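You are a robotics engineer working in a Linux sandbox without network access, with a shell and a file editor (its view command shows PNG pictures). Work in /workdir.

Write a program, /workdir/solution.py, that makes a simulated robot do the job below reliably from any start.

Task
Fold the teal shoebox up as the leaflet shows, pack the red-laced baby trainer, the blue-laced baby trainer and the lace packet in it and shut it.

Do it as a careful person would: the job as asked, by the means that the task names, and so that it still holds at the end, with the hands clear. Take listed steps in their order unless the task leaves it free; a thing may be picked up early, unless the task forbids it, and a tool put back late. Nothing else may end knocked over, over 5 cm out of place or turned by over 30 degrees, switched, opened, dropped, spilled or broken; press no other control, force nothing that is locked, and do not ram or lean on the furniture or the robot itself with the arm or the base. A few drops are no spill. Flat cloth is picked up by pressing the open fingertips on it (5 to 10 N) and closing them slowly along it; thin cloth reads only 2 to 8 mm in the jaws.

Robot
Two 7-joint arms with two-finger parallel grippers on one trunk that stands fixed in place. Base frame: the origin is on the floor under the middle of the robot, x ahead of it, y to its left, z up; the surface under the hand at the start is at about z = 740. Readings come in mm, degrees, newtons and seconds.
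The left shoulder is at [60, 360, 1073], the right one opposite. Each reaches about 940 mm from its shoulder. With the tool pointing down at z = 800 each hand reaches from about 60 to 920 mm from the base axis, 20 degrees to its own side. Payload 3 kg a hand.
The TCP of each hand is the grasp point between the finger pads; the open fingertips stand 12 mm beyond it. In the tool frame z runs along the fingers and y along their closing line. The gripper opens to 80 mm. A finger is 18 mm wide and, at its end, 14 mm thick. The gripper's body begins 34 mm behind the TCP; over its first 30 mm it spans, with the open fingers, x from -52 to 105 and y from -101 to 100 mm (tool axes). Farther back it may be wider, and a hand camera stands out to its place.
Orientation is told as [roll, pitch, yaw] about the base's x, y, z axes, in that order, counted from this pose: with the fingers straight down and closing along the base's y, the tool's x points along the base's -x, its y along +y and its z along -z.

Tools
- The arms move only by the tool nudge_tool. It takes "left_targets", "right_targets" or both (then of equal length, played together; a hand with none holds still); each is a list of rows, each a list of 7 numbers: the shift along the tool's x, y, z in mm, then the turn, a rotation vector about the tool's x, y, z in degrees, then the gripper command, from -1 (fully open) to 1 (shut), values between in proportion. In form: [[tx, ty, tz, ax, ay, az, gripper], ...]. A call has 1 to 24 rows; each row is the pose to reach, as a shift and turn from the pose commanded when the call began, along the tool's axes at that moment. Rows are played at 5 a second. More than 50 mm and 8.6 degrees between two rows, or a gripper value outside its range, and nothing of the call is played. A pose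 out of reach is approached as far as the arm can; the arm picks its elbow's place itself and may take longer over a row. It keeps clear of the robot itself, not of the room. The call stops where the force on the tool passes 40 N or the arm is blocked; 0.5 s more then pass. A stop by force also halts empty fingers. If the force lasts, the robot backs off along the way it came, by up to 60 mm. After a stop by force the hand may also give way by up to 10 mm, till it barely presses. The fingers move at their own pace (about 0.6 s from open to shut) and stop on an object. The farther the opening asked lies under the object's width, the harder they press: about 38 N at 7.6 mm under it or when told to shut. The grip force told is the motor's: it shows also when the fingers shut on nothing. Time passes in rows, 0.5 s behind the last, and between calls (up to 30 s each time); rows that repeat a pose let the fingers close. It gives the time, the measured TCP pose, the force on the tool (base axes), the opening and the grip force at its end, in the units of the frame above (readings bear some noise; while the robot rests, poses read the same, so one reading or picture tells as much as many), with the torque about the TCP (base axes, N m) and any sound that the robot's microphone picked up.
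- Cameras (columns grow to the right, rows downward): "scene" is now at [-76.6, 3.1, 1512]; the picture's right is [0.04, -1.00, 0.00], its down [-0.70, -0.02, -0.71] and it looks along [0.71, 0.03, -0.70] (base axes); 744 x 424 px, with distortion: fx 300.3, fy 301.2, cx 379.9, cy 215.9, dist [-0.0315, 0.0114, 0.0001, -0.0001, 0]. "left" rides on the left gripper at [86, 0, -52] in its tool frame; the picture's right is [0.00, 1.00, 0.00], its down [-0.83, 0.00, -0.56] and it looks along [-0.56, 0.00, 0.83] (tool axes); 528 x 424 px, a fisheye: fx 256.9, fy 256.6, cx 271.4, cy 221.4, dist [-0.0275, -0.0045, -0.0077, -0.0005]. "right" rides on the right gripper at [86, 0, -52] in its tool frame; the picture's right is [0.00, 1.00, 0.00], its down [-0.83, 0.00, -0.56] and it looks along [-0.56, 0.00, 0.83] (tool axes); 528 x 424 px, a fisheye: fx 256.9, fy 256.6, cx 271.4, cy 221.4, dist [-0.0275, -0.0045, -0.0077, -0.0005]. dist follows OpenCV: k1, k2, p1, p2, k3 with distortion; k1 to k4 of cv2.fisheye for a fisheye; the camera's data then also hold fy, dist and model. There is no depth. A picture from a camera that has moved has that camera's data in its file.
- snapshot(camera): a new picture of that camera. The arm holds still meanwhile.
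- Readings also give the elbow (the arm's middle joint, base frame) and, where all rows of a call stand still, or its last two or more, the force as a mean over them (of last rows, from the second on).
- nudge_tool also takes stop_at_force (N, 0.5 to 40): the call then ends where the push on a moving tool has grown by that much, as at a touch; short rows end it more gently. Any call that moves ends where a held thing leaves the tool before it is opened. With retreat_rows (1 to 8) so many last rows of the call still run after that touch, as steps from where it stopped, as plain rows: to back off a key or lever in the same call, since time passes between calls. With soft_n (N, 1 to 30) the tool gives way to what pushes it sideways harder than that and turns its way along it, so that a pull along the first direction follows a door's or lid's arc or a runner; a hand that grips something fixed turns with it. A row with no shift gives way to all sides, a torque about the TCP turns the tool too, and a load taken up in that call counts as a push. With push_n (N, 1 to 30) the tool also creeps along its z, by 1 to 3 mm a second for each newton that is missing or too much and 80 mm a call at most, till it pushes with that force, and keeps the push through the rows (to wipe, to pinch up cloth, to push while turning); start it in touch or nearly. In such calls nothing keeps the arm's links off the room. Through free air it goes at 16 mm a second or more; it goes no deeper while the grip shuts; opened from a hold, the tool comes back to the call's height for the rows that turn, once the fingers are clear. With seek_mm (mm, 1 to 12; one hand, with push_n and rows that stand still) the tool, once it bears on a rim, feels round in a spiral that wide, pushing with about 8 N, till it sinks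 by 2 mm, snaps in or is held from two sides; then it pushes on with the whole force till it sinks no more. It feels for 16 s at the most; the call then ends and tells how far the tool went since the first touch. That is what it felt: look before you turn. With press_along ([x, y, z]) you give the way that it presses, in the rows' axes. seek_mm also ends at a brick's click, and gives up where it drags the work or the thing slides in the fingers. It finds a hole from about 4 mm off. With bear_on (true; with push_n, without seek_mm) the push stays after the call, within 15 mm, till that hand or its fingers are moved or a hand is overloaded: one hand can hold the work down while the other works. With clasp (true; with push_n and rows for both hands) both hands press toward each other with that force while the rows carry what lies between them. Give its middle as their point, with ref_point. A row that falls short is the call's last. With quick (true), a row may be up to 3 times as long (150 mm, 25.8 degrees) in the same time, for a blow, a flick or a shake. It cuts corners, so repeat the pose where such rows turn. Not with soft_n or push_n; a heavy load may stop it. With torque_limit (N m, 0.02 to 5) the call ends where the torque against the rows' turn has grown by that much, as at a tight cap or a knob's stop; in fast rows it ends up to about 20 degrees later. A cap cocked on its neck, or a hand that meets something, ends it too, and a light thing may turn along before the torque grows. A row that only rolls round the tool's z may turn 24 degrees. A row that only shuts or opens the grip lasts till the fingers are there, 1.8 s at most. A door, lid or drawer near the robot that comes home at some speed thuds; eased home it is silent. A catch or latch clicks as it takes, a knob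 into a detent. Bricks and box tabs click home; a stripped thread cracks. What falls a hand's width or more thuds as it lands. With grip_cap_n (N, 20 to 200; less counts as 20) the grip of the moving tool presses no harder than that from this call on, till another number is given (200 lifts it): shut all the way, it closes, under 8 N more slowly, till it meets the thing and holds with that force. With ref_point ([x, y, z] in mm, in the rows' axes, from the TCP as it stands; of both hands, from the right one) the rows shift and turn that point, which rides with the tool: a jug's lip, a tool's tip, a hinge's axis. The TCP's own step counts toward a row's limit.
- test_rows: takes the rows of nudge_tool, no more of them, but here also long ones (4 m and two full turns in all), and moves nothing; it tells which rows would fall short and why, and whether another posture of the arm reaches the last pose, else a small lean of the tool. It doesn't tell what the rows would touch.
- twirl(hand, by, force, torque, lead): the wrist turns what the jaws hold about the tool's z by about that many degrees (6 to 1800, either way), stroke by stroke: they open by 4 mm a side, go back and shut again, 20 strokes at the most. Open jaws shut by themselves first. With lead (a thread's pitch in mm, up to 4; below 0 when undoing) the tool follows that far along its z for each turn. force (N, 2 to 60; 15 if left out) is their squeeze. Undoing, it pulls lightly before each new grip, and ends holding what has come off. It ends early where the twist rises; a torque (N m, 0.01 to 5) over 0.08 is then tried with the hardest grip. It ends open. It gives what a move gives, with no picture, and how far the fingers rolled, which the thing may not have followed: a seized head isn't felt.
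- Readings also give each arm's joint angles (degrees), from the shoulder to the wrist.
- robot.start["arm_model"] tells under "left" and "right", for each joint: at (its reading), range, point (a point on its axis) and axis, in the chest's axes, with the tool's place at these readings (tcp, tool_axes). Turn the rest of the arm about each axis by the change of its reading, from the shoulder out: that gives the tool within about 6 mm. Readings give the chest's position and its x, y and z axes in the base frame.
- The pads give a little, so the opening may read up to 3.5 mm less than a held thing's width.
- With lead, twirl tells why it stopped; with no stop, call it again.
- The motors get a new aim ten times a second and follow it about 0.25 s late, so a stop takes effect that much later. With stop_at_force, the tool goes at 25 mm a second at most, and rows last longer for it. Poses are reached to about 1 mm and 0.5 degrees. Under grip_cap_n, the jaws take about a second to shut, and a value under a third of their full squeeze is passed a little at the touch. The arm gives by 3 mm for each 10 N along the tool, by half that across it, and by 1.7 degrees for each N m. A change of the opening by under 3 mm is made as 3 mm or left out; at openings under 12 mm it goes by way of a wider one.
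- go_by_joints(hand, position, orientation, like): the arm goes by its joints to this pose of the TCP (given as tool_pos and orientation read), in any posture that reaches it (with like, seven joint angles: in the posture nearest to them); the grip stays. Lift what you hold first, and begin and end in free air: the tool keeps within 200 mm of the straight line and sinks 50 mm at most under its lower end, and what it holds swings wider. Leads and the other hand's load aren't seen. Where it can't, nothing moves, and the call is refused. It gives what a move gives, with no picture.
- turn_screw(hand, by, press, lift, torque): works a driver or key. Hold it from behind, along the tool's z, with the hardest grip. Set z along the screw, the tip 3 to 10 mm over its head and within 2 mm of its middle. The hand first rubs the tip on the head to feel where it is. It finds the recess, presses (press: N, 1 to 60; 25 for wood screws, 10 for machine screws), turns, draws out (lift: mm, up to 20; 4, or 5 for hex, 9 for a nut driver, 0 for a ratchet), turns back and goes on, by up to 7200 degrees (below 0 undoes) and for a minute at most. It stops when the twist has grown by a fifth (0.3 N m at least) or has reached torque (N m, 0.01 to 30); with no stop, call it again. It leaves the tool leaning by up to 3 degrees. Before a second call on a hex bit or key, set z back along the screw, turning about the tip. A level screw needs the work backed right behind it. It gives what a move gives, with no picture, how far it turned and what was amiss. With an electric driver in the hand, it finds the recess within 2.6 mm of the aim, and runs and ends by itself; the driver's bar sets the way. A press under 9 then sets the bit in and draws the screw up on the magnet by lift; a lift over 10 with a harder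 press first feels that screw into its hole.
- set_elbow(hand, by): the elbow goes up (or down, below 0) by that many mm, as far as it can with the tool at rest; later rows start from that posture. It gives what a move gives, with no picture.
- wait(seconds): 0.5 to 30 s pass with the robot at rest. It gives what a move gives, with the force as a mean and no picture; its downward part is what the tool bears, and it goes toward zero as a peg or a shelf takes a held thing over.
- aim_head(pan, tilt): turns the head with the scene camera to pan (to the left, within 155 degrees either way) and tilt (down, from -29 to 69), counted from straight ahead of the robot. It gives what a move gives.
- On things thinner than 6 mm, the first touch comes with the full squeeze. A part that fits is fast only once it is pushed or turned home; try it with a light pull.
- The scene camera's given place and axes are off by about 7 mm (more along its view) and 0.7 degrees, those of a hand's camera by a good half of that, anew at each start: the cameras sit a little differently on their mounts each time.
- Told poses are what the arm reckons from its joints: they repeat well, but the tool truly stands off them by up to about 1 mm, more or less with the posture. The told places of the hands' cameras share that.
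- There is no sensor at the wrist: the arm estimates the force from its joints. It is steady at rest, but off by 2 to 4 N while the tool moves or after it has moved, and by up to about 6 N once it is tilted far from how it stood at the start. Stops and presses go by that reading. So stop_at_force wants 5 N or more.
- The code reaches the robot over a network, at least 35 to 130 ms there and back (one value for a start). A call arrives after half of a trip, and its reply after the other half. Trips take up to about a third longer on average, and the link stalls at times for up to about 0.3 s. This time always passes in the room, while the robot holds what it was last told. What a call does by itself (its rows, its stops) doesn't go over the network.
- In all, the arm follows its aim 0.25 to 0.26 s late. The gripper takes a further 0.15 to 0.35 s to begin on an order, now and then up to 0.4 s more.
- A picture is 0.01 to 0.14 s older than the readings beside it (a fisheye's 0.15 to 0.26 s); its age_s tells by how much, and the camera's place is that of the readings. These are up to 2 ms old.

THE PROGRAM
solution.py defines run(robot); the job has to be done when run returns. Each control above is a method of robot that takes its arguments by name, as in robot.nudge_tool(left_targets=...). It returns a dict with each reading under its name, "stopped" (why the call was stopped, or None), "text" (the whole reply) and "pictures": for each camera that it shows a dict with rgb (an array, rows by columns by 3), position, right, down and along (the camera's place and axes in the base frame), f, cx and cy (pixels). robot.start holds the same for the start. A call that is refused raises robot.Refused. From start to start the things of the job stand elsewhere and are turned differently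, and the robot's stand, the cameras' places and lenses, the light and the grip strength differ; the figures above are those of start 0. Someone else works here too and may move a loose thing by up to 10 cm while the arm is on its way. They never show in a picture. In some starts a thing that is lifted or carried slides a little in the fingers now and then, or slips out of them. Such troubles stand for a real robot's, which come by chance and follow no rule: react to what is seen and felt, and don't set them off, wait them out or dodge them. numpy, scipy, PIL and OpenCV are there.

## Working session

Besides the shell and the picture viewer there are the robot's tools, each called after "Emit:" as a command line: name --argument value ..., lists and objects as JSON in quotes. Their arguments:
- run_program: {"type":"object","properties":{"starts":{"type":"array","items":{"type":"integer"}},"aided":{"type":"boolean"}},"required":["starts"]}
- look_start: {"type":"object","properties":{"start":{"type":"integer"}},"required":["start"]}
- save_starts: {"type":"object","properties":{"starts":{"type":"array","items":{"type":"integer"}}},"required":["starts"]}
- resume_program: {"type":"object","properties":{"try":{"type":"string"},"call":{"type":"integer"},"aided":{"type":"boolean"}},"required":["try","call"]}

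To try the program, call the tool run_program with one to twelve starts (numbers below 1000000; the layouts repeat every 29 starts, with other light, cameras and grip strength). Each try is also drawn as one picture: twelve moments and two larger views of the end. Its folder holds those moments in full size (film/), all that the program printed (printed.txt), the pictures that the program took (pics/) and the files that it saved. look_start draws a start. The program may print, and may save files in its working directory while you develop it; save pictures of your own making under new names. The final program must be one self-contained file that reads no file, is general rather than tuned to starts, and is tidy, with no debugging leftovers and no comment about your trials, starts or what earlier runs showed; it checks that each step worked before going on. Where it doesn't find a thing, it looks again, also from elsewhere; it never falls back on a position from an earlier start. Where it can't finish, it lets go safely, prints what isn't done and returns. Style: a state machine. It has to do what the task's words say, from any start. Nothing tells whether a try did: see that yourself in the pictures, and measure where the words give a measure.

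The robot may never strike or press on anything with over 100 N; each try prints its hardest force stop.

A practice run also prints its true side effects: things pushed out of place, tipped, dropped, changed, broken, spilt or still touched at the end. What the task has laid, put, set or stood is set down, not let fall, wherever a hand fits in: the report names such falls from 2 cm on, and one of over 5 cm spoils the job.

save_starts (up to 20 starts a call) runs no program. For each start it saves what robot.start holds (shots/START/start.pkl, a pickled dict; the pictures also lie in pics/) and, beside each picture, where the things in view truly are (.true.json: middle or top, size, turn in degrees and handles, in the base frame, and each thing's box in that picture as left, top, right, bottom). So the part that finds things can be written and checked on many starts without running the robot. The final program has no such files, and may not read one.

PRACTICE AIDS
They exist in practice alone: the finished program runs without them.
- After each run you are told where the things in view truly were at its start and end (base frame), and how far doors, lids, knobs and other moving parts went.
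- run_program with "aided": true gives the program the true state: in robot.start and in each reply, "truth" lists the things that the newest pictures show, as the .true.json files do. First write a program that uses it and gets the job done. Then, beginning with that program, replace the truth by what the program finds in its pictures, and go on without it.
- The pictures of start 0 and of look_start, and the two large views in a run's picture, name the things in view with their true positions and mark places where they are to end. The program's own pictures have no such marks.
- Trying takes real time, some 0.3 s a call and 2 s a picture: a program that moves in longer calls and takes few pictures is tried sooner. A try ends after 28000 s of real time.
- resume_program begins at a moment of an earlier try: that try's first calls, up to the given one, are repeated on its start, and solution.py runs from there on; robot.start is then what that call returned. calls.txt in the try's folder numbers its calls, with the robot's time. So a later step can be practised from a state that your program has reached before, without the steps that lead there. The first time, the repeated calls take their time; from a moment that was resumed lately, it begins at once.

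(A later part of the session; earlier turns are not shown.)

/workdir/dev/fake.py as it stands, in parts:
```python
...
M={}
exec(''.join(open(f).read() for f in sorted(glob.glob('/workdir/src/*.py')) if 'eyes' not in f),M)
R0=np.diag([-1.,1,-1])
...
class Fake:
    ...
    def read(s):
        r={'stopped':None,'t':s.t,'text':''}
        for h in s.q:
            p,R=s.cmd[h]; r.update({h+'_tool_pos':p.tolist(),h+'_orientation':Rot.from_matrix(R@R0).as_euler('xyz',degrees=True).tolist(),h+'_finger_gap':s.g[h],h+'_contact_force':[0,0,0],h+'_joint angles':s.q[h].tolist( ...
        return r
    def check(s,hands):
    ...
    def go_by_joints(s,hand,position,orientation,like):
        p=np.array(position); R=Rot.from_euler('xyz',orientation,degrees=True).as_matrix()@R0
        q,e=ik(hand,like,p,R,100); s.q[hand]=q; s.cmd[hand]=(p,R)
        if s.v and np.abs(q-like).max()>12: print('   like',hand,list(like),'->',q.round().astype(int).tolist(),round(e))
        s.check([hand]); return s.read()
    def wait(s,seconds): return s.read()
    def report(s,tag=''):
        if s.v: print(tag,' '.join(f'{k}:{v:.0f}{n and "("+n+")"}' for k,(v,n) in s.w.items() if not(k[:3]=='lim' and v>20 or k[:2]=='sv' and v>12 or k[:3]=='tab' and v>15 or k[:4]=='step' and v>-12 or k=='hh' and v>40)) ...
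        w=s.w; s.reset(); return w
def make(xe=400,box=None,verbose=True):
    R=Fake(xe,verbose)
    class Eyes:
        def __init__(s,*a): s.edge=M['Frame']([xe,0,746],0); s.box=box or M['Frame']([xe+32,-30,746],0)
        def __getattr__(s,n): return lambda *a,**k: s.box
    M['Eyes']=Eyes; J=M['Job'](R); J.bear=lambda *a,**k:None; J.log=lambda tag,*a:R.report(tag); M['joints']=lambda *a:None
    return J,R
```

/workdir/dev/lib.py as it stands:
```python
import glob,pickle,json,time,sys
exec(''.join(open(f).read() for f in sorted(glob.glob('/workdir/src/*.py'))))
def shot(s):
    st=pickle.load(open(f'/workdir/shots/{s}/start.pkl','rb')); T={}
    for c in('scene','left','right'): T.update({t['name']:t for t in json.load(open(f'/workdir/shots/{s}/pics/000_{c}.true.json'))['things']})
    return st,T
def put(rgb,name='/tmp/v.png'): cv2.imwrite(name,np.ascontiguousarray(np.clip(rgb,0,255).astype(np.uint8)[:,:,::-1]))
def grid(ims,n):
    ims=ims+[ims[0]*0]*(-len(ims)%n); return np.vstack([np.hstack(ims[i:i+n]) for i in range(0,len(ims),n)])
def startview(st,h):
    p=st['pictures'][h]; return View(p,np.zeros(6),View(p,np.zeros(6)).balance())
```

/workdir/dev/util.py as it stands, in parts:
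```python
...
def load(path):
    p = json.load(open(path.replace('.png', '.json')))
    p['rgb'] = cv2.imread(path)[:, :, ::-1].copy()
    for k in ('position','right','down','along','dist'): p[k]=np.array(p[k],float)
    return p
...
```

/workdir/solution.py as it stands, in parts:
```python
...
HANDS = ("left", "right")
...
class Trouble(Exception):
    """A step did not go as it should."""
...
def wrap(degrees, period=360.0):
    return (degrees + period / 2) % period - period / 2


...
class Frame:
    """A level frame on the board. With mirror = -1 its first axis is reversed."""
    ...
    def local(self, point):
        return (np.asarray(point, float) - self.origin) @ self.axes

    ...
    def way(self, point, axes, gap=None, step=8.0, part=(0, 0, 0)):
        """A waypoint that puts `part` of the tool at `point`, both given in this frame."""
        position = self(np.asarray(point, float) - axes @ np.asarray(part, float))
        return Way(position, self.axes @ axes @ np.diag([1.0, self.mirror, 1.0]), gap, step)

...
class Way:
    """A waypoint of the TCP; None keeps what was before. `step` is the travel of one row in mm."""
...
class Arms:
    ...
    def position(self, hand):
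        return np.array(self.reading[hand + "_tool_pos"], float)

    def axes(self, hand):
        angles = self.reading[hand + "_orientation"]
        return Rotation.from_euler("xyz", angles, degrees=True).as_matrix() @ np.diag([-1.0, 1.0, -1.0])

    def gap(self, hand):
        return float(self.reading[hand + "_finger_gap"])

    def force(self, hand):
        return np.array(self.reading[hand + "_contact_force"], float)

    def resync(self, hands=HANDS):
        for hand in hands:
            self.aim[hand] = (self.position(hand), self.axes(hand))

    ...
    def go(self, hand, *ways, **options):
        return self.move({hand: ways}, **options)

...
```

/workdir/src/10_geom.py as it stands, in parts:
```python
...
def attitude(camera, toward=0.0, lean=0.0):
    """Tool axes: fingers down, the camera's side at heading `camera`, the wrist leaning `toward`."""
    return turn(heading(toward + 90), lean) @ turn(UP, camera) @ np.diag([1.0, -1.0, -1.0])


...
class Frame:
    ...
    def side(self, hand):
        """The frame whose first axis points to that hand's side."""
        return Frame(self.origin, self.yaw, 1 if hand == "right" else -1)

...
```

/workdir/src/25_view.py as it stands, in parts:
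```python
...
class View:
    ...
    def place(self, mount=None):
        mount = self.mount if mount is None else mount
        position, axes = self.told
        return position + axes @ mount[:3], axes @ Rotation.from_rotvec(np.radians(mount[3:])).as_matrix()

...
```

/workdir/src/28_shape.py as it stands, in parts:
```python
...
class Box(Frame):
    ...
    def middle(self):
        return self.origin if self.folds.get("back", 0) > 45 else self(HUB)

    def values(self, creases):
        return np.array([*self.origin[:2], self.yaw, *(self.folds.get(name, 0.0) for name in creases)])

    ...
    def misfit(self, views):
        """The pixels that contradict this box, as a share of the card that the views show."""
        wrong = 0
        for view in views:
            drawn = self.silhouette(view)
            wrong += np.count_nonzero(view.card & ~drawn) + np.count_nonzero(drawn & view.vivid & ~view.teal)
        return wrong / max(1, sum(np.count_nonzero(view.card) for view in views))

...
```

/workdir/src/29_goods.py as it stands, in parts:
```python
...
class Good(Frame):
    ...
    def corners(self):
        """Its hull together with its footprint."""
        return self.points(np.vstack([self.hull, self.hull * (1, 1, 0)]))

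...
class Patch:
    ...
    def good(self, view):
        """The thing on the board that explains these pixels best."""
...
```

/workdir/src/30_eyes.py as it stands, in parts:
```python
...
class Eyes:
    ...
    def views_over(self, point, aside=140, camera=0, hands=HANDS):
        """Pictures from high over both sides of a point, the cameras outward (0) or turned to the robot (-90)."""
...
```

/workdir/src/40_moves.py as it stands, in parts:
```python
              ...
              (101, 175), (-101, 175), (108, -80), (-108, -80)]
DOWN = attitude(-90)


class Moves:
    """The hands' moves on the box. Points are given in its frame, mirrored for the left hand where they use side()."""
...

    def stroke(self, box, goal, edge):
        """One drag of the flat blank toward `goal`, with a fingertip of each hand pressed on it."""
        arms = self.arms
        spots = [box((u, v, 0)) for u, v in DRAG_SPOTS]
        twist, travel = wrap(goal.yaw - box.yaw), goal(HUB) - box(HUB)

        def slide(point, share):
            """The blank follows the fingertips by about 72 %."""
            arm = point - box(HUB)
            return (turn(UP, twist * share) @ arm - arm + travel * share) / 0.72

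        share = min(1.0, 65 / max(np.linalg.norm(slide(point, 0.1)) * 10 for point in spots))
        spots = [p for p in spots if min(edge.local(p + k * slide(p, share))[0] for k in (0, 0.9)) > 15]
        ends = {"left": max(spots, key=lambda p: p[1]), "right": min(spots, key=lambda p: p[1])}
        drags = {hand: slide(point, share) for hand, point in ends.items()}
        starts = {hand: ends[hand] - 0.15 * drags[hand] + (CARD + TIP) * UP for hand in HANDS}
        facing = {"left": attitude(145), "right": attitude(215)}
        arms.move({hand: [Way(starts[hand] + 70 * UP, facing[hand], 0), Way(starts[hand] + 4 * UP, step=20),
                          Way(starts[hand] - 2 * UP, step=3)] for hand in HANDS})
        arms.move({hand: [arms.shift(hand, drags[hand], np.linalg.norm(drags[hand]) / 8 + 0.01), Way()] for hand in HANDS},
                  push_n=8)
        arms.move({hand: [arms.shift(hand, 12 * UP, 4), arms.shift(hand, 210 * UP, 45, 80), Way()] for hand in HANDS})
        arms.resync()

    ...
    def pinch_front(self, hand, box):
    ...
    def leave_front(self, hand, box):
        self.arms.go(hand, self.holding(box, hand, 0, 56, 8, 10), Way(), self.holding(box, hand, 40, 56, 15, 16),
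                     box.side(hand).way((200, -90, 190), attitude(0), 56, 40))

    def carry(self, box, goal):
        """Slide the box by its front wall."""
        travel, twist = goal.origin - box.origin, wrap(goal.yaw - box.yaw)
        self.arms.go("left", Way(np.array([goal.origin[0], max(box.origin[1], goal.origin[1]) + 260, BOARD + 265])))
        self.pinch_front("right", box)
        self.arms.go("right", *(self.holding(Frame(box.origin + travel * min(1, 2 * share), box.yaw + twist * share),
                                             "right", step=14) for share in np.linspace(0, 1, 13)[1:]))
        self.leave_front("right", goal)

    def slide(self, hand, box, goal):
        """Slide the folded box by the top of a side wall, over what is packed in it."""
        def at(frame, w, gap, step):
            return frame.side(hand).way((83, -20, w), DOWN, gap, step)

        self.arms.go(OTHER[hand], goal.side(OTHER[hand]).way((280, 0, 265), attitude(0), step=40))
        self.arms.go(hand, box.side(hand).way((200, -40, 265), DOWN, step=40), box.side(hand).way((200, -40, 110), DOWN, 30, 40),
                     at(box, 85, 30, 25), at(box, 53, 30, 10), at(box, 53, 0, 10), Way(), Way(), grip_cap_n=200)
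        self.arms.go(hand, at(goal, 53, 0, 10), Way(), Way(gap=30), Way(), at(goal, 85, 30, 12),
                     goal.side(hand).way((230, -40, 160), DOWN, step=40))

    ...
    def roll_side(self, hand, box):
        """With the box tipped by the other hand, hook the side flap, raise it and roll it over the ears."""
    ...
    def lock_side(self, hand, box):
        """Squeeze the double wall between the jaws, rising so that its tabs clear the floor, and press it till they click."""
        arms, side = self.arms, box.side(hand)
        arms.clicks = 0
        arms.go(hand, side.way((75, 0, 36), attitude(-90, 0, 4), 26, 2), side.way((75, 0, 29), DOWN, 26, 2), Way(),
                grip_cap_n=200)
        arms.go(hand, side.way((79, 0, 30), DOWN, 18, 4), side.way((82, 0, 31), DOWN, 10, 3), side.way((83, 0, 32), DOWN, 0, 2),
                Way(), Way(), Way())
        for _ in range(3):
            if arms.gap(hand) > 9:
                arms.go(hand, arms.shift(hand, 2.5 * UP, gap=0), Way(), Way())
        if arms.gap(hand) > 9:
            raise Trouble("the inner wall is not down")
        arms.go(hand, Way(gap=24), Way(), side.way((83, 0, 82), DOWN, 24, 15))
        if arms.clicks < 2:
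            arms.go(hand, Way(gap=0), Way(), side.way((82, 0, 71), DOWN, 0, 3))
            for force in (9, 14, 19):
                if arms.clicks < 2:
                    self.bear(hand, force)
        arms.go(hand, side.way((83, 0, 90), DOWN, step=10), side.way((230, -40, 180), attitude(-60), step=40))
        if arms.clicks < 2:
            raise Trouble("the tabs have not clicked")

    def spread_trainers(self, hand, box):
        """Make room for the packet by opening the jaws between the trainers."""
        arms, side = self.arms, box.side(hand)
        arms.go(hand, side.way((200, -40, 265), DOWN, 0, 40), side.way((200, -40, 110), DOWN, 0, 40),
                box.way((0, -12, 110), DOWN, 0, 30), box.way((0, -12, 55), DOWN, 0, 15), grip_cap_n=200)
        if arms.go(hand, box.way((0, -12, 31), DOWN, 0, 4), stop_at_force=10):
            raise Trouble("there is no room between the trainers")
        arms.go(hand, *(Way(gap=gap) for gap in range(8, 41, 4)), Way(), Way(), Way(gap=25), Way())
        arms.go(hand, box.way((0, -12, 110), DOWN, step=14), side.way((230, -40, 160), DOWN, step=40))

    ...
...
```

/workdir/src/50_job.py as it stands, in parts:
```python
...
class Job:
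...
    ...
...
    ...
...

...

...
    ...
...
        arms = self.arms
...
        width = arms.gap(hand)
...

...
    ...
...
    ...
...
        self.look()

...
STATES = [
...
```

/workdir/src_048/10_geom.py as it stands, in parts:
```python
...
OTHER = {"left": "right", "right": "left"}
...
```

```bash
        if not 3 < arms.gap(hand) < 12:
            raise Trouble("the wing is not folded")

    def leave_wing(self, hand, box):
        side, axes = box.side(hand), attitude(0, 0, 70)
        self.arms.go(hand, side.way((58, 40, 112), axes, 60, 5), side.way((75, 30, 118), axes, 80, 8),
                     side.way((130, 30, 135), axes, 80, 15), side.way((230, 30, 200), attitude(0, 0, 35), 80, 35))

    def fold_tuck(self, hand, box):
        """Sweep the tuck forward with the front finger and take the lid's ridge between the jaws."""
        arms, side, axes = self.arms, box.side(hand), attitude(0)

        def along(angle, gap=80):
            point, normal = spot({"back": 90, "tuck": angle}, "tuck", 10, 262.5)
            return side.touch(point, axes, normal, gap, 10, 1)

        arms.swing(hand, side.way((40, 135, 270), axes, 80), (25, 5, -5, 135, 10, 45, -60))
        arms.go(hand, side.way((10, 130, 218), axes, 80, 25), *map(along, (*range(0, 91, 15), 100)),
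                along(100, 65), along(100, 50), Way())

    def shut_lid(self, hand, box):
        """Carry the lid down by its ridge, let the tuck go once its edge is inside the front wall, and press it home."""
        arms, side, axes = self.arms, box.side(hand), attitude(0)

        def astride(lid, gap):
            ridge = spot({"back": 90, "lid": lid}, "lid", 10, 222.5)[0]
            behind, ahead = np.tan(np.radians(lid)), np.tan(np.radians(65 - lid))
            depth = (gap - 3) / (behind + ahead)
            return side.way(ridge + (0, depth * (behind - ahead) / 2, TIP + 1 - depth), axes, gap)

        def pressing(lid, gap, step=4.0):
            return side.way(spot({"back": 90, "lid": lid}, "lid", 10, 163, CARD)[0], axes, gap, step, (0, -gap / 2, TIP))

        arms.go(hand, astride(3, 44), *(astride(lid, 40) for lid in (8, 15, 22, 30, 38)), astride(44, 46), astride(50, 52),
                pressing(55, 55))
        arms.go(hand, pressing(61, 55), pressing(67, 55))
        arms.go(hand, pressing(67, 60), pressing(67, 65), pressing(68, 70), Way())
        arms.go(hand, *(pressing(lid, 70) for lid in (74, 80, 85)), pressing(89, 70, 2))
        self.bear(hand, 12)
        arms.go(hand, arms.shift(hand, 15 * UP), side.way((150, -20, 220), axes, 80, 35))

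    def withdraw(self):
        """Open the jaws, draw both hands back along their fingers and raise them."""
        arms = self.arms
        arms.resync()
        low = [hand for hand in HANDS if arms.position(hand)[2] < BOARD + 250]
        for hand in low:
            arms.go(hand, Way(gap=min(80, arms.gap(hand) + 14)), Way(), arms.shift(hand, -70 * arms.axes(hand)[:, 2], 12))
        for hand in low:
            x, y, z = arms.aim[hand][0]
            outward = 50 if hand == "left" else -50
            arms.go(hand, Way(np.array([x, y + outward / 2, max(z, BOARD + 130)]), step=20),
                    Way(np.array([max(x, 420), y + outward, BOARD + 265]), step=30))
E
cat > src/50_job.py <<'E'


SIDE = {"left": "L", "right": "R"}
GRIP = -20          # the goods are taken this far behind their middle
ACROSS = {RED: -36, BLUE: 36, PACKET: 0}


class Job:
    """The states of the job. Each acts on the box as last seen, and ends with a look that checks its work."""

    def __init__(self, robot):
        self.arms = Arms(robot)
        self.eyes = Eyes(robot, self.arms)
        self.moves = Moves(self.arms)
        self.box = None
        self.folds = {}
        self.goods = []

    def look(self, at=None, **folds):
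        """Find the box, expected `at` a place, and check that the creases named have come to those angles."""
        at = at or self.box
        before = Box(at.origin, at.yaw, self.folds)
        self.box = self.eyes.box(*([before.changed(**folds)] if folds else []), before)
        for name, angle in folds.items():
            if self.box.folds.get(name, 0) < angle - 25:
                raise Trouble(f"the crease '{name}' is not folded far enough")
        self.folds.update(folds)

    def spots(self, aheads, asides):
        """Places for the box with its front to the robot, the preferred ones first."""
        edge = self.eyes.edge
        return [Frame(edge((ahead, aside, 0)), edge.yaw - 90) for aside in asides for ahead in aheads]

    def roomy(self, places, low, high, clear):
        """The first place whose rectangle from `low` to `high` is `clear` mm off the goods, else the roomiest."""
        points = np.vstack([good.points() for good in self.goods] or [np.full(3, 1e4)])

        def room(place):
            beyond = np.maximum(np.array(low) - place.local(points)[:, :2], place.local(points)[:, :2] - high)
            return min(clear, (np.linalg.norm(np.maximum(beyond, 0), axis=1) + np.minimum(beyond.max(1), 0)).min())

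        return max(places, key=room)

    def at(self, goal, near, straight):
        return np.linalg.norm(self.box.origin - goal.origin) < near and abs(wrap(self.box.yaw - goal.yaw)) < straight

    def bring(self, goal, near=18, straight=5):
        """Carry the box by its front wall, unless it stands there already."""
        if not self.at(goal, near, straight):
            if not -125 < wrap(self.box.yaw) < 25:
                raise Trouble("the box's front wall is out of reach")
            self.moves.carry(self.box, goal)
            self.look(goal)
            if not self.at(goal, near, straight):
                raise Trouble("the box has not come along")

    def drag(self, goal_for, near, straight):
        """Drag the flat blank stroke by stroke, with a look after each."""
        for _ in range(25):
            goal = goal_for(self.box)
            if np.linalg.norm(goal(HUB) - self.box(HUB)) < near and abs(wrap(goal.yaw - self.box.yaw)) < straight:
                return
            self.moves.stroke(self.box, goal, self.eyes.edge)
            views = [self.eyes.view(hand) for hand in HANDS]
            self.box = self.eyes.best([self.box.centred(views)], views)
        raise Trouble("the blank does not follow the fingertips")

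    def over_edge(self):
        """The place where the blank's left side juts over the table's edge, so that a finger gets under it."""
        return Frame(self.eyes.edge((32, -30, 0)), self.eyes.edge.yaw)

    def survey(self):
        self.box = self.eyes.survey()
        self.goods = self.eyes.goods()
        self.look()

    def front_wall(self):
        goal = self.over_edge()
        if abs(wrap(self.box.yaw - goal.yaw)) > 12:
            hub = self.roomy(self.spots((135, 120, 105), (0, -25, 25, -50, 50)), (0, 0), (0, 0), 245).origin

            def about(yaw):
                return Frame(hub - turn(UP, yaw) @ HUB, yaw)

            self.drag(lambda now: about(now.yaw), 25, 180)
            self.drag(lambda now: about(goal.yaw), 40, 8)
        self.drag(lambda now: goal, 3.5, 1.2)
        self.look()
        if not self.at(goal, 8, 2.5):
            raise Trouble("the blank is not at the table's edge")
        self.moves.fold_front(self.box)
        self.look(front=65)

    def back_wall(self):
        self.bring(self.over_edge(), 7, 2.5)
        self.moves.fold_back(self.box)
        self.look(back=84, lid=4, tuck=4, Lbe=-10, Rbe=-10)

    def ears(self, hand):
        self.bring(self.roomy(self.spots((105, 90), (100, 75, 50, 25)), (-205, -130), (205, 120), 10))
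        self.moves.fold_ears(hand, self.box)
        self.look(front=82, back=78, **{SIDE[hand] + "fe": 88, SIDE[hand] + "be": 86})

    def side_wall(self, hand):
        asides = (100, 75, 50) if hand == "right" else (-40, -20)
        places = self.spots((105, 90), asides)
        if self.at(places[0], 55, 5) and hand == "right":
            places.insert(0, self.box)
        self.bring(self.roomy(places, (-250, -62), (250 if hand == "right" else 100, 62), 10))
        self.moves.pinch_front(OTHER[hand], self.box)
        if self.box.folds["back"] < 86 and hand == "right":
            self.moves.right_back_wall(hand, self.box)
        self.moves.roll_side(hand, self.box)
        self.moves.lock_side(hand, self.box)
        self.moves.leave_front(OTHER[hand], self.box)
        self.look(front=90, back=89, **{SIDE[hand] + name: 90 for name in ("fe", "be", "out", "top", "in")})

    def outside(self, good):
        return np.any(abs(self.box.local(good.origin)[:2]) > (85, 56))

    def find(self, name):
        """The thing of that name on the board, looked for from several sides."""
        for lookout in ((290, 150, -90), (140, 80, -90), (330, 260, -90), (200, 200, 60)):
            self.goods = [good for good in self.eyes.goods(*lookout) if self.outside(good)]
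            for wanted in (name,) if name == PACKET else (name, None):
                for good in self.goods:
                    if good.name == wanted:
                        return Good(name, good.origin, good.yaw, good.roll)
        raise Trouble(f"the {name} is not to be seen")

    def make_room(self, good):
        """Slide the box so that the hand, turned any way over the thing, clears the upright lid."""
        self.goods, others = [good], self.goods
        edge = self.eyes.edge.local(self.box.origin)
        places = [self.box] * int(65 < edge[0] < 150 and abs(edge[1]) < 110 and abs(wrap(self.box.yaw + 90)) < 10)
        goal = self.roomy(places + self.spots((105, 80, 130), (0, 35, -35, 70, -70, 100, -100)), (-127, -40), (127, 60), 105)
        self.goods = others
        if goal is not self.box:
            self.moves.slide("left" if self.box.local(good.origin)[0] > 0 else "right", self.box, goal)
            self.look(goal)

    def over(self, hand, good, height):
        """Waypoints that turn the hand over the thing, its camera on the side of the grip, or as near so as it can."""
        ends = (0, 180) if good.name == PACKET else (0,)
        for askew in (0, 8, -8, 16, -16, 24, -24):
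            for end in sorted(ends, key=lambda end: abs(wrap(good.yaw + end + 90))):
                turned = Good(good.name, good.origin, good.yaw + end, good.roll)
                ways = self.arms.turning(hand, turned.way((0, GRIP, height), attitude(askew - 90), 60, 30))
                if ways:
                    return turned, ways
        raise Trouble(f"the {good.name} is out of reach")

    def take(self, hand, good):
        """Come down on the thing in steps, looking anew at each, and grip it. The thing and the pose of the grip."""
        arms, heights = self.arms, [265, 120, 62]
        for _ in range(8):
            good, ways = self.over(hand, good, heights[0])
            arms.go(hand, *ways, Way())
            seen = good if heights[0] == 265 else self.eyes.again(hand, good)
            if seen is None:
                raise Trouble(f"the {good.name} is no longer where it was")
            steady = np.linalg.norm(seen.origin - good.origin) < 12
            good = Good(good.name, seen.origin, seen.yaw, seen.roll)
            if steady and len(heights) == 1:
                break
            if not steady:
                arms.go(hand, Way(np.array([*arms.aim[hand][0][:2], BOARD + 120]), step=25))
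                if np.linalg.norm(np.maximum(abs(self.box.local(good.origin)[:2] - (0, 10)) - (127, 50), 0)) < 125:
                    raise Trouble(f"the {good.name} has come too near the box")
            heights = heights[1:] if steady else [120, 62]
        else:
            raise Trouble(f"the {good.name} does not stay in its place")
        height = 21 if good.name == PACKET or good.roll else 28.5
        good, ways = self.over(hand, good, 62)
        grip = Way(ways[-1].position - (62 - height) * UP, ways[-1].axes, step=5)
        if arms.go(hand, *ways, grip, stop_at_force=9):
            raise Trouble(f"the fingers have met the {good.name} too early")
        arms.go(hand, Way(gap=0), grip_cap_n=20)
        if not 12 < arms.gap(hand) < 46:
            raise Trouble(f"the {good.name} is not between the fingers")
        return good, good.way((0, GRIP, height), DOWN)

    def holds(self, hand, good, grip):
        """The corners of the held thing about the TCP, in the axes of a box that the hand is square to."""
        if self.arms.gap(hand) < 8:
            raise Trouble(f"the {good.name} has slipped out of the fingers")
        corners, tilt = self.eyes.held(hand, good, grip)
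        return corners @ DOWN.T, tilt

    def set_down(self, hand, way):
        """Lower the held thing till it stands, and let it go."""
        arms = self.arms
        arms.go(hand, way, stop_at_force=7)
        width = arms.gap(hand)
        arms.go(hand, Way(gap=width + 9), Way(), Way(), grip_cap_n=200)

    def put_in(self, hand, good, grip):
        """Carry the thing, low over the board and round the lid, into the box."""
        arms, box, side = self.arms, self.box, self.box.side(hand)
        carried = grip.position[2] - BOARD + 24
        arms.go(hand, arms.shift(hand, 24 * UP, 8))
        if side.local(arms.aim[hand][0])[1] > 130:
            arms.go(hand, Way(side((265, 130, carried)), step=25))
        route = arms.turning(hand, side.way((265, -30, carried), DOWN, 0, 25))
        if not route:
            raise Trouble(f"the {good.name} cannot be turned toward the box")
        arms.go(hand, *route, Way())
        corners, _ = self.holds(hand, good, grip)
        over = 67 - corners[:, 2].min()
        arms.go(hand, side.way((170, GRIP, over), DOWN, 0, 20), box.way((ACROSS[good.name], GRIP, over), DOWN, 0, 20), Way())
        for bias in (2.5, 4.5, 0.5):
            corners, _ = self.holds(hand, good, grip)
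            along = bias - (corners[:, 1].min() + corners[:, 1].max()) / 2
            stands = max(29, CARD - corners[:, 2].min())
            arms.go(hand, box.way((ACROSS[good.name], along, over), DOWN, 0, 10))
            if not arms.go(hand, box.way((ACROSS[good.name], along, stands + 8), DOWN, 0, 5), stop_at_force=7):
                self.set_down(hand, box.way((ACROSS[good.name], along, stands - 1), DOWN, 0, 3))
                arms.go(hand, box.way((ACROSS[good.name], along, 110), DOWN, step=14), box.way((0, -10, 130), DOWN, 80, 20), Way())
                return
            arms.go(hand, box.way((ACROSS[good.name], along, over), DOWN, 0, 8), Way())
        arms.go(hand, side.way((230, GRIP, over), DOWN, 0, 20))
        self.set_down(hand, side.way((230, GRIP, 20), DOWN, 0, 5))
        raise Trouble(f"the {good.name} does not go down into the box")

    def pack(self, name):
        good = self.find(name)
        self.make_room(good)
        hand = "left" if self.box.local(good.origin)[0] < 0 else "right"
        self.put_in(hand, *self.take(hand, good))
        packed = self.eyes.packed(hand, self.box)
        self.arms.go(hand, self.box.side(hand).way((230, -40, 160), DOWN, step=40))
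        self.look()
        if name not in packed:
            raise Trouble(f"the {name} is not in the box")

    def spread(self):
        self.moves.spread_trainers("right", self.box)
        self.look()

    def lid(self):
        moves = self.moves
        goal = self.spots((105,), (0,))[0]
        if not self.at(goal, 45, 8):
            moves.slide("right", self.box, goal)
            self.look(goal)
        self.arms.go("left", self.box.side("left").way((240, 90, 265), attitude(0), step=40))
        moves.pinch_tuck("right", self.box)
        moves.fold_wing("left", self.box)
        moves.leave_tuck("right")
        moves.fold_wing("right", self.box)
        moves.leave_wing("right", self.box)
        self.box = self.eyes.box(Box(self.box.origin, self.box.yaw, {**self.folds, "Lwing": 172, "Rwing": 92}), hands=("right",))
        moves.fold_tuck("right", self.box)
        moves.leave_wing("left", self.box)
        moves.shut_lid("right", self.box)
        self.folds.update(Lwing=90, Rwing=90, lid=50, tuck=75)
        self.look(lid=89, tuck=90)


STATES = [
    ("find the blank", Job.survey),
    ("raise the front wall", Job.front_wall),
    ("raise the back wall", Job.back_wall),
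    ("fold the left ears in", lambda job: job.ears("left")),
    ("fold the right ears in", lambda job: job.ears("right")),
    ("roll and lock the right wall", lambda job: job.side_wall("right")),
    ("roll and lock the left wall", lambda job: job.side_wall("left")),
    ("pack the red-laced trainer", lambda job: job.pack(RED)),
    ("pack the blue-laced trainer", lambda job: job.pack(BLUE)),
    ("make room between the trainers", Job.spread),
    ("pack the lace packet", lambda job: job.pack(PACKET)),
    ("fold the wings in and shut the lid", Job.lid),
]
E
git -C /workdir status >/dev/null 2>&1 || (git init -q /workdir 2>/dev/null; echo gitinit $?); mv src/40_job.py dev/old_40_job.py; cat mk.sh
```

```text
gitinit 127
#!/bin/bash
cd /workdir; cat src/*.py dev/dbg2.py dev/eyes_truth.py dev/${1:-e1}.py > solution.py; python3 -m py_compile solution.py
```

```bash
cd /workdir && python3 - <<'E'
s=open('src/50_job.py').read()
s=s.replace("""        self.goods = []

    def look(""","""        self.goods = []
        self.laden = None

    def look(""")
s=s.replace("""            raise Trouble(f"the {good.name} is not between the fingers")
        return good""","""            raise Trouble(f"the {good.name} is not between the fingers")
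        self.laden = hand
        return good""")
s=s.replace("""        arms.go(hand, Way(gap=width + 9), Way(), Way(), grip_cap_n=200)
""","""        arms.go(hand, Way(gap=width + 9), Way(), Way(), grip_cap_n=200)
        self.laden = None
""")
s=s.replace("""        self.look(lid=89, tuck=90)
""","""        self.look(lid=89, tuck=90)

    def let_go(self):
        \"\"\"Set down what a hand still holds, and take both hands out of the way.\"\"\"
        arms, hand = self.arms, self.laden
        arms.resync()
        if hand and arms.gap(hand) > 8:
            self.set_down(hand, Way(np.array([*arms.position(hand)[:2], BOARD + 18]), step=5))
        self.laden = None
        self.moves.withdraw()
""")
open('src/50_job.py','w').write(s)
E
cat > src/60_run.py <<'E'
ATTEMPTS = 5


def run(robot):
    job = Job(robot)
    state = failures = 0
    while state < len(STATES) and failures < ATTEMPTS:
        name, act = STATES[state]
        try:
            if failures:
                job.let_go()
                if job.box:
                    job.look()
            act(job)
            state, failures = state + 1, 0
        except (Trouble, robot.Refused) as trouble:
            print(f"Trying to {name}: {trouble}.")
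            failures += 1
    if state == len(STATES):
        print("The box is folded, packed and shut.")
        return
    try:
        job.let_go()
    except (Trouble, robot.Refused) as trouble:
        print(f"Letting go: {trouble}.")
    print("Not done: " + "; ".join(name for name, _ in STATES[state:]) + ".")
E
cat > dev/rec.py <<'E'


# ---- dev layer
import pickle, os
_S={'teal shoebox ':'', 'left ':'L','right ':'R','front ear':'fe','back ear':'be','lid wing':'wing','outer wall':'out','inner wall':'in','wall top':'top',' wall':'',' flap':''}
def short(n):
    for a,b in _S.items(): n=n.replace(a,b)
    return n
GN={RED:'red-laced baby trainer',BLUE:'blue-laced baby trainer',PACKET:'lace packet'}
class Spy:
    def __init__(s,r,first=None,n=0):
        s._r=r; s.start=dict(r.start); s.n=n; s.rec=[]; s.T={}; s.tag=''; s.last=r.start; s.fmax=0
        if first: s.start['arm_model']=first['arm_model']; s.start['pictures']=first['pictures']
    def __getattr__(s,n):
        f=getattr(s._r,n)
        if n=='Refused': return f
        def g(*a,**k):
            s.n+=1
            try: o=f(*a,**k)
            except s._r.Refused as e:
                print('   REFUSED',s.n,n,str(e)[:150]); raise
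            if n=='snapshot':
                p=dict(o['pictures'][k['camera']]); p['rgb']=cv2.imencode('.png',p['rgb'])[1]
                T={t['name']:t for t in o.get('truth',[])}; s.T.update({a:dict(b,n=s.n) for a,b in T.items()})
                s.rec.append(dict(n=s.n,tag=s.tag,hand=k['camera'],pic=p,T=T,reading={a:b for a,b in s.last.items() if a not in('pictures','truth','text')}))
            else: s.last=o
            for l in o.get('text','').split('\n'):
                if l.strip() and not l.startswith(('t:','left','right','chest','head','scene','truth','taken','stops so far')): print('   TEXT',s.n,l[:110])
            return o
        return g
    def fresh(s,k=3): return {a:b for a,b in s.T.items() if b['n']>s.n-k}
def _wrap(cls,name,after):
    f=getattr(cls,name)
    def g(s,*a,**k):
        o=f(s,*a,**k); after(s,o,*a,**k); return o
    setattr(cls,name,g)
def _box(s,b,*a,**k):
    T=s.robot.fresh(); t=T.get('teal shoebox'); F={short(n):x['now'] for n,x in T.items() if 'now' in x}
    s.robot.rec[-1]['box']=(b.origin,b.yaw,b.folds)
    print('  box',s.robot.n,b.origin[:2].round(),round(b.yaw,1),('err',(b.origin[:2]-t['centre'][:2]).round(1).tolist(),round(wrap(b.yaw-t['yaw']),1)) if t else '','m%.3f'%_M[0],
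          ' '.join(f"{n}={v:.0f}"+(f"/{F[n]:.0f}" if n in F else '') for n,v in b.folds.items() if v!=90 or abs(F.get(n,90)-90)>7))
_M=[0]
_best=Eyes.best
def _best2(guesses,views):
    b=_best(guesses,views); _M[0]=b.misfit(views); return b
Eyes.best=staticmethod(_best2)
_wrap(Eyes,'box',_box)
def _good(s,g,*a,**k):
    for g in (g if isinstance(g,list) else [g]):
        if g is None: print('  good None'); continue
        t=s.robot.fresh().get(GN.get(g.name))
        print('  good',s.robot.n,str(g.name)[:4],g.origin[:2].round(),round(g.yaw),g.roll,'m%.1f'%g.misfit,('err',g.local([*t['centre']])[:2].round(1).tolist(),round(wrap(g.yaw-t['yaw'],180)),t['tilt']) if t else '')
_wrap(Eyes,'again',_good); _wrap(Eyes,'goods',_good)
def _held(s,o,hand,good,grip):
    c=o[0]@DOWN.T; t=s.robot.fresh(1).get(GN[good.name]); s.robot.rec[-1]['held']=(good.name,good.origin,good.yaw,good.roll,grip.position,grip.axes)
    print('  held',s.robot.n,'mid %.1f low %.1f tilt %.1f'%((c[:,1].min()+c[:,1].max())/2,c[:,2].min(),o[1]),'gap',s.arms.gap(hand),('true',((np.array(t['centre'])-s.arms.position(hand))@s.arms.axes(hand)@DOWN.T).round(1).tolist(),t['tilt']) if t else '')
_wrap(Eyes,'held',_held)
def _packed(s,o,hand,box):
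    T=s.robot.fresh(1)
    print('  packed',o,[(n[:4],box.local(t['centre']).round().astype(int).tolist(),round(wrap(t['yaw']-box.yaw)),t['tilt']) for n,t in T.items() if n in GN.values() and abs(box.local(t['centre'])[0])<120])
_wrap(Eyes,'packed',_packed)
_stroke=Moves.stroke; _K=[0]
def _stroke2(s,box,goal,edge):
    _K[0]+=1; return _stroke(s,box,goal,edge)
Moves.stroke=_stroke2
def _state(i,name,act):
    def g(job):
        r=job.eyes.robot; r.tag=name; job.arms.wait(); e=job.eyes
        pickle.dump(dict(i=i,n=r.n,first={k:r.start[k] for k in('arm_model','pictures')},mounts=e.mounts,edge=e.edge and (e.edge.origin,e.edge.yaw),box=job.box and (job.box.origin,job.box.yaw,job.box.folds),folds=job.folds,goods=[(x.name,x.origin,x.yaw,x.roll) for x in job.goods]),open(f'state_{r.n}.pkl','wb'))
        print('==',i,name,'call',r.n,'t%.0f'%job.arms.reading['t'],'strokes %d'%_K[0] if i==2 else '',('edge',e.edge.origin[0].round(1),round(e.edge.yaw,1),[(t['centre'][0]-220,t['yaw']+90) for t in [r.T.get('packing kit board')] if t],[m.round(1).tolist() for m in e.mounts.values()]) if i==1 else '')
        try: act(job)
        except Trouble:
            A=job.arms; print('  TROUBLE at',r.n,*[(h[0],job.box and job.box.local(A.position(h)).round().tolist(),A.force(h).round().tolist(),A.gap(h),np.round(A.reading[h+'_joint angles']).astype(int).tolist()) for h in HANDS]); raise
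        if i==STOP: raise SystemExit
    return name,g
STATES[:]=[_state(i,*s) for i,s in enumerate(STATES)]
_run=run; _init=Job.__init__
def run(robot):
    D=pickle.load(open(RESUME,'rb')) if RESUME else None
    spy=Spy(robot,D and D['first'],D['n'] if D else 0)
    if D:
        del STATES[:D['i']]
        def init(job,r):
            _init(job,r); e=job.eyes; e.mounts.update(D['mounts']); e.edge=Frame(*D['edge']); job.box=Box(*D['box']); job.folds=D['folds']; job.goods=[Good(*x) for x in D['goods']]
            job.arms.opening={h:80 if job.arms.gap(h)>78 else job.arms.gap(h) for h in HANDS}
        Job.__init__=init
    try: _run(spy)
    except SystemExit: pass
    finally: pickle.dump(spy.rec,open('rec.pkl','wb'))
E
cat > mk.sh <<'E'
#!/bin/bash
# ./mk.sh [final | RESUME_PKL|- STOP ATTEMPTS]
cd /workdir
if [ "$1" = final ]; then cat src/*.py > solution.py; else
R=None; [ -n "$1" ] && [ "$1" != - ] && R="'/workdir/runs/$1'"
(cat src/*.py; echo "RESUME=$R; STOP=${2:-99}; ATTEMPTS=${3:-5}"; cat dev/rec.py; [ -n "$4" ] && cat $4) > solution.py; fi
python3 -m py_compile solution.py
E
python3 - <<'E'
s=open('/workdir/dev/fake.py').read()
s=s.replace(" if 'eyes' not in f","")
s=s.replace("""        q,e=ik(hand,like,p,R,100); s.q[hand]=q; s.cmd[hand]=(p,R)
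""","""        q,e=ik(hand,like,p,R,100); q0=s.q[hand].copy()
        for a in np.linspace(0,1,9)[1:-1]:
            s.q[hand]=q0+(q-q0)*a; s.cmd[hand]=fk(hand,s.q[hand])[:2]; s.check([hand])
        s.q[hand]=q; s.cmd[hand]=(p,R)
""")
s=s[:s.index('def make(')]+'''def make(xe=400,verbose=True):
    R=Fake(xe,verbose); E=M['Eyes']
    def init(s,robot,arms): s.robot=robot; s.arms=arms; s.edge=M['Frame']([xe,0,746],0)
    E.__init__=init; E.view=lambda s,h:None
    def box(s,*g,hands=M['HANDS']):
        s.views_over(g[0].middle(),hands=hands); return g[0]
    E.box=box; M['Moves'].bear=lambda *a,**k:None
    J=M['Job'](R); return J,R
'''
open('/workdir/dev/fake.py','w').write(s)
E
cat > /tmp/t7.py <<'E'
exec(open('/workdir/dev/fake.py').read())
F,Box,Good=M['Frame'],M['Box'],M['Good']
xe=int(sys.argv[1]); J,R=make(xe); mv=J.moves; A=J.arms
GAP=[None]
A.gap=lambda h:(GAP[0] if A.opening.get(h,1)==0 and GAP[0] else R.g[h])
def hook(name,gap=None,track=True):
    f=getattr(mv,name)
    def g(*a,**k):
        R.report(' ..'); GAP[0]=gap; ang=R.ang; R.ang=None
        try: f(*a,**k)
        except M['Trouble'] as e: print('T',e) if 'click' not in str(e) else 0
        R.report(name); R.ang=ang
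    setattr(mv,name,g)
for n,g in (('fold_front',0),('fold_back',0),('pinch_front',2),('leave_front',0),('fold_ears',0),('right_back_wall',0),('roll_side',0),('lock_side',6),('spread_trainers',0),('slide',6),('pinch_tuck',2),('fold_wing',5),('fold_tuck',0),('shut_lid',0),('leave_wing',0)): hook(n,g)
ob=J.eyes.box
def box(*g,**k):
    R.box=g[0]; R.ang=g[0].folds; o=ob(*g,**k); R.report('look'); R.ang=None; return o
J.eyes.box=box
for c in(-70,70,0): J.eyes.views_over((600,0),camera=c)
J.eyes.views_over((xe+150,0),290,-90); R.report('survey')
J.box=Box((xe+32,-30),0); J.look(); J.front_wall(); J.back_wall(); J.ears('left'); J.ears('right'); J.side_wall('right'); J.side_wall('left')
E
python3 /tmp/t7.py 388 | cut -c1-190
```

```text
survey link:79 l1[14,-7,-6,136,-1,51,9] r1[14,-7,-6,136,-1,51,9]
look link:145 l-1[25,-19,4,149,2,51,-62] r-2[27,-15,6,145,2,50,-58]
look  l-1[25,-19,4,149,2,51,-62] r-2[27,-15,6,145,2,50,-58]
 ..  l-1[25,-19,4,149,2,51,-62] r-2[27,-15,6,145,2,50,-58]
fold_front limr:11(q4) tabr:12(body) link:62 tabl:14(cam) hh:33(block-body) l37[-63,37,81,141,-23,36,-75] r0[22,-7,-2,158,52,30,-115]
look link:145 limr:17(q4) l-1[25,-19,4,149,2,51,-62] r-2[27,-15,6,145,2,50,-58]
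 ..  l-1[25,-19,4,149,2,51,-62] r-2[27,-15,6,145,2,50,-58]
fold_back liml:7(q4) tabl:5(cam) link:35 stepl:-17 tabr:15(fmid) hh:17(body-body) l-0[16,-12,2,149,15,42,-83] r15[-5,32,29,92,-8,78,-155]
look link:145 l-2[28,-14,7,144,2,50,-57] r-1[24,-20,4,149,2,51,-63]
 .. link:172 l4[14,-16,-13,145,-5,50,-86] r-1[24,-20,4,149,2,51,-63]
pinch_front link:298 l4[14,-16,-13,145,-5,50,-86] r0[29,31,1,119,15,54,-162]
 .. link:222 l4[14,-16,-13,145,-5,50,-86] r6[37,30,12,128,72,12,-112]
leave_front stepr:-16 link:209 l4[14,-16,-13,145,-5,50,-86] r2[50,-7,-13,150,-3,38,-51]
look link:132 l1[18,-12,-3,142,-1,50,-74] r0[29,2,8,125,0,53,-53]
 ..  l1[18,-12,-3,142,-1,50,-74] r0[29,2,8,125,0,53,-53]
fold_ears liml:6(q4) tabl:15(cam) link:62 stepl:-16 l17[47,-22,-48,161,7,34,-94] r-1[-8,-2,37,145,11,34,-69]
look liml:15(q4) link:132 l1[18,-12,-3,142,-1,50,-74] r0[29,2,8,125,0,53,-53]
 ..  l1[18,-12,-3,142,-1,50,-74] r0[29,2,8,125,0,53,-53]
fold_ears tabr:15(cam) link:46 stepr:-18 liml:20(q4) l-7[-29,-12,34,154,21,37,-102] r3[61,-6,-28,152,33,26,-86]
look link:132 l1[18,-12,-3,142,-1,50,-74] r0[29,2,8,125,0,53,-53]
 ..  l1[18,-12,-3,142,-1,50,-74] r0[29,2,8,125,0,53,-53]
pinch_front liml:15(q4) link:103 l-2[35,18,-6,145,83,25,-140] r0[29,2,8,125,0,53,-53]
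 ..  l-2[35,18,-6,145,83,25,-140] r0[29,2,8,125,0,53,-53]
right_back_wall link:117 l-2[35,18,-6,145,83,25,-140] r6[5,23,16,121,47,35,-110]
 ..  l-2[35,18,-6,145,83,25,-140] r6[5,23,16,121,47,35,-110]
roll_side link:26 hh:21(body-body) l-2[35,18,-6,145,83,25,-140] r3[36,32,6,124,21,17,21]
 ..  l-2[35,18,-6,145,83,25,-140] r3[36,32,6,124,21,17,21]
lock_side link:25 hh:10(body-body) l-2[35,18,-6,145,83,25,-140] r0[42,-2,-11,145,-1,37,1]
 ..  l-2[35,18,-6,145,83,25,-140] r0[42,-2,-11,145,-1,37,1]
leave_front stepl:-21 liml:10(q4) link:136 l4[18,-22,-9,164,-6,38,-76] r0[42,-2,-11,145,-1,37,1]
look liml:13(q4) link:132 l1[18,-12,-3,142,-1,50,-74] r0[29,2,8,125,0,53,-53]
 .. link:165 l3[11,-16,-11,145,-4,50,-87] r0[29,2,8,125,0,53,-53]
pinch_front link:194 l3[11,-16,-11,145,-4,50,-87] r3[43,29,6,127,75,14,-114]
 .. link:226 l3[11,-16,-11,145,-4,50,-87] r1[33,21,4,141,83,20,-134]
leave_front stepr:-20 limr:13(q4) link:312 l3[11,-16,-11,145,-4,50,-87] r1[23,-19,-5,161,-2,37,-69]
look limr:15(q4) link:132 l-0[26,-3,5,132,0,51,-59] r-0[22,-9,1,138,0,51,-68]
 ..  l-0[26,-3,5,132,0,51,-59] r-0[22,-9,1,138,0,51,-68]
pinch_front limr:20(q4) link:98 l-0[26,-3,5,132,0,51,-59] r-1[38,21,-2,141,84,21,-134]
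 ..  l-0[26,-3,5,132,0,51,-59] r-1[38,21,-2,141,84,21,-134]
roll_side link:29 hh:21(body-body) l4[28,28,9,131,22,15,15] r-1[38,21,-2,141,84,21,-134]
 ..  l4[28,28,9,131,22,15,15] r-1[38,21,-2,141,84,21,-134]
lock_side link:25 hh:10(body-body) l1[36,-6,-13,150,-2,36,-5] r-1[38,21,-2,141,84,21,-134]
 ..  l1[36,-6,-13,150,-2,36,-5] r-1[38,21,-2,141,84,21,-134]
leave_front stepr:-21 limr:13(q4) link:135 l1[36,-6,-13,150,-2,36,-5] r3[28,-19,-9,161,-5,37,-67]
look limr:16(q4) link:132 l-0[26,-3,5,132,0,51,-59] r-0[22,-9,1,138,0,51,-68]
```

```bash
cd /workdir && python3 - <<'E'
s=open('src/40_moves.py').read()
s=s.replace("""side.way((75, 0, 36), attitude(-90, 0, 4), 26, 2), side.way((75, 0, 29), DOWN, 26, 2), Way(),
                grip_cap_n=200)
        arms.go(hand, side.way((79, 0, 30), DOWN, 18, 4), side.way((82, 0, 31), DOWN, 10, 3), side.way((83, 0, 32), DOWN, 0, 2),
                Way(), Way(), Way())""","""side.way((76, 0, 36), attitude(-90, 0, 8), 26, 2), side.way((76, 0, 30), attitude(-90, 0, 6), 26, 2),
                Way(), grip_cap_n=200)
        arms.go(hand, side.way((80, 0, 30), attitude(-90, 0, 3), 18, 5), side.way((83, 0, 31), DOWN, 10, 4),
                side.way((83, 0, 32), DOWN, 0, 2), Way(), Way(), Way())""")
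open('src/40_moves.py','w').write(s)
E
sed '$d' /tmp/t7.py > /tmp/t7a.py; cat /tmp/t7a.py > /tmp/t8.py; cat >> /tmp/t8.py <<'E'
R.v=False
J.folds=dict(front=90,back=89,lid=4,tuck=4,**{s+n:90 for s in 'LR' for n in("fe", "be", "out", "top", "in")})
J.box=Box((xe+105,-40),-90,J.folds); J.look(); R.v=True
if len(sys.argv)>2:
    mv.pinch_front('right',J.box); mv.roll_side('left',J.box); mv.lock_side('left',J.box); mv.leave_front('right',J.box); J.look()
G=[Good(M['RED'],(xe+257,289),143),Good(M['BLUE'],(xe+274,-202),73),Good(M['PACKET'],(xe+124,-222),-84)]
def goods(aside=290,ahead=150,camera=-90): J.eyes.views_over(J.eyes.edge((ahead,0,0)),aside,camera); return list(G)
J.eyes.goods=goods; J.eyes.again=lambda h,g:g; J.eyes.held=lambda h,g,grip:((g.corners()-grip.position)@grip.axes,0); J.eyes.packed=lambda *a:[M['RED'],M['BLUE'],M['PACKET']]
def hookj(name):
    f=getattr(J,name)
    def g(*a,**k):
        R.report(' ..'); GAP[0]=25; R.box=J.box; R.ang=J.box.folds; o=f(*a,**k); R.report(name); return o
    setattr(J,name,g)
hookj('take'); hookj('put_in')
J.pack(M['RED']); G.pop(0); print(J.box.origin); J.pack(M['BLUE']); G.pop(0); print(J.box.origin); J.spread(); J.pack(M['PACKET']); print(J.box.origin); J.lid()
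E
python3 /tmp/t8.py 390 1| cut -c1-190 | grep -v "^ ..  l"
```

```text
survey link:79 l1[14,-6,-6,135,-1,51,9] r1[14,-6,-6,135,-1,51,9]
pinch_front link:98 l-0[26,-3,5,131,0,51,-59] r-1[38,21,-2,141,84,22,-134]
roll_side link:29 hh:21(body-body) l4[28,28,9,131,22,15,15] r-1[38,21,-2,141,84,21,-134]
lock_side link:28 hh:17(body-body) l1[36,-6,-13,150,-2,36,-5] r-1[38,21,-2,141,84,21,-134]
leave_front stepr:-21 limr:13(q4) link:135 l1[36,-6,-13,150,-2,36,-5] r3[28,-19,-10,161,-5,37,-67]
look limr:16(q4) link:132 l-0[26,-3,5,131,0,51,-59] r-0[22,-9,1,138,0,51,-68]
 .. link:149 l1[14,-6,-6,135,-1,51,9] r1[14,-6,-6,135,-1,51,9]
take link:366 l-2[9,37,-4,114,4,29,-125] r1[14,-6,-6,135,-1,51,9]
put_in link:107 tabboxl:3(finger-Lin) l-11[71,25,-28,120,18,40,31] r1[14,-6,-6,135,-1,51,9]
look tabboxl:8(block-tuck) link:132 l-0[26,-3,5,131,0,51,-59] r-0[22,-9,1,138,0,51,-68]
[495. -40. 746.]
 .. link:149 l1[14,-6,-6,135,-1,51,9] r1[14,-6,-6,135,-1,51,9]
slide link:208 liml:19(q4) l-0[13,-7,1,155,0,32,13] r2[24,-12,-9,142,-2,50,-73]
look link:132 l-0[22,-8,1,138,0,51,-67] r-0[26,-3,5,132,0,51,-60]
take link:137 l-0[22,-8,1,138,0,51,-67] r0[13,42,0,105,0,34,-149]
put_in tabboxr:3(finger-Rin) link:51 hh:39(l7-l6) l-0[22,-8,1,138,0,51,-67] r-13[75,25,-32,120,21,40,29]
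look tabboxr:8(block-tuck) link:81 l-0[22,-8,1,138,0,51,-67] r-0[26,-3,5,132,0,51,-60]
[495.  35. 746.]
spread_trainers link:60 l-0[22,-8,1,138,0,51,-67] r-0[15,-3,8,151,1,32,22]
look link:132 l-0[22,-8,1,138,0,51,-67] r-0[26,-3,5,132,0,51,-60]
 .. link:149 l1[14,-6,-6,135,-1,51,9] r1[14,-6,-6,135,-1,51,9]
take link:308 l1[14,-6,-6,135,-1,51,9] r-0[18,23,-1,144,1,13,10]
put_in tabboxr:3(body-Rin) link:112 l1[14,-6,-6,135,-1,51,9] r1[41,21,2,121,-1,38,44]
look tabboxr:8(block-tuck) link:132 l-0[22,-8,1,138,0,51,-67] r-0[26,-3,5,132,0,51,-60]
[495.  35. 746.]
 .. link:152 l-0[16,1,-6,126,0,52,-81] r-0[26,-3,5,132,0,51,-60]
pinch_tuck link:119 l-0[16,1,-6,126,0,52,-81] r1[33,19,4,114,13,41,-62]
fold_wing link:119 l19[-21,34,36,127,81,51,-152] r1[33,19,4,114,13,41,-62]
 .. link:133 l19[-21,34,36,127,81,51,-152] r1[34,14,4,111,12,48,-60]
fold_wing link:180 l19[-21,34,36,127,81,51,-152] r23[-15,38,39,122,86,44,-152]
leave_wing link:180 l19[-21,34,36,127,81,51,-152] r1[-22,2,34,140,52,44,-118]
look link:267 l19[-21,34,36,127,81,51,-152] r-0[26,-3,5,132,0,51,-60]
fold_tuck link:108 l19[-21,34,36,127,81,51,-152] r1[37,22,2,112,-1,46,-51]
leave_wing link:109 l0[-28,1,30,140,49,49,-124] r1[37,22,2,112,-1,46,-51]
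shut_lid link:186 l0[-28,1,30,140,49,49,-124] r0[32,-3,-1,139,0,44,-59]
look link:132 l-0[22,-8,1,138,0,51,-67] r-0[26,-3,5,132,0,51,-60]
```

```bash
cd /workdir && python3 - <<'E'
s=open('src/40_moves.py').read()
s=s.replace("""goal.side(hand).way((230, -40, 160), DOWN, step=40))""","""goal.side(hand).way(BESIDE, DOWN, step=40))""")
s=s.replace("""side.way((230, -40, 160), DOWN, step=40))""","""side.way(BESIDE, DOWN, step=40))""")
s=s.replace("""side.way((230, -40, 180), attitude(-60), step=40))""","""side.way(BESIDE, attitude(-60), step=40))""")
s=s.replace("DOWN = attitude(-90)\n","DOWN = attitude(-90)\nBESIDE = (240, -40, 200)\n")
s=s.replace("""        self.arms.go(OTHER[hand], goal.side(OTHER[hand]).way((280, 0, 265), attitude(0), step=40))
""","""        self.stand_aside(OTHER[hand], box, goal)
""")
s=s.replace("""        self.arms.go("left", Way(np.array([goal.origin[0], max(box.origin[1], goal.origin[1]) + 260, BOARD + 265])))
""","""        self.stand_aside("left", box, goal)
""")
s=s.replace("""    def stroke(""","""    def stand_aside(self, hand, *places):
        \"\"\"Take the raised hand out to its own side of those places.\"\"\"
        outward = 1 if hand == "left" else -1
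        x, y, _ = self.arms.aim[hand][0]
        y = outward * max(outward * y, *(outward * place.origin[1] + 250 for place in places))
        self.arms.go(hand, Way(np.array([x, y, BOARD + 265])))

    def stroke(""")
open('src/40_moves.py','w').write(s)
s=open('src/50_job.py').read()
s=s.replace("way((230, -40, 160), DOWN, step=40))","way(BESIDE, DOWN, step=40))")
s=s.replace("""        self.put_in(hand, *self.take""","""        self.moves.stand_aside(OTHER[hand], self.box)
        self.put_in(hand, *self.take""")
s=s.replace("""        self.moves.spread_trainers(""","""        self.moves.stand_aside("left", self.box)
        self.moves.spread_trainers(""")
s=s.replace("""        self.arms.go("left", self.box.side("left").way((240, 90, 265), attitude(0), step=40))
""","""        moves.stand_aside("left", self.box)
""")
open('src/50_job.py','w').write(s)
E
./mk.sh - 99 1
```

```text
(no output)
```

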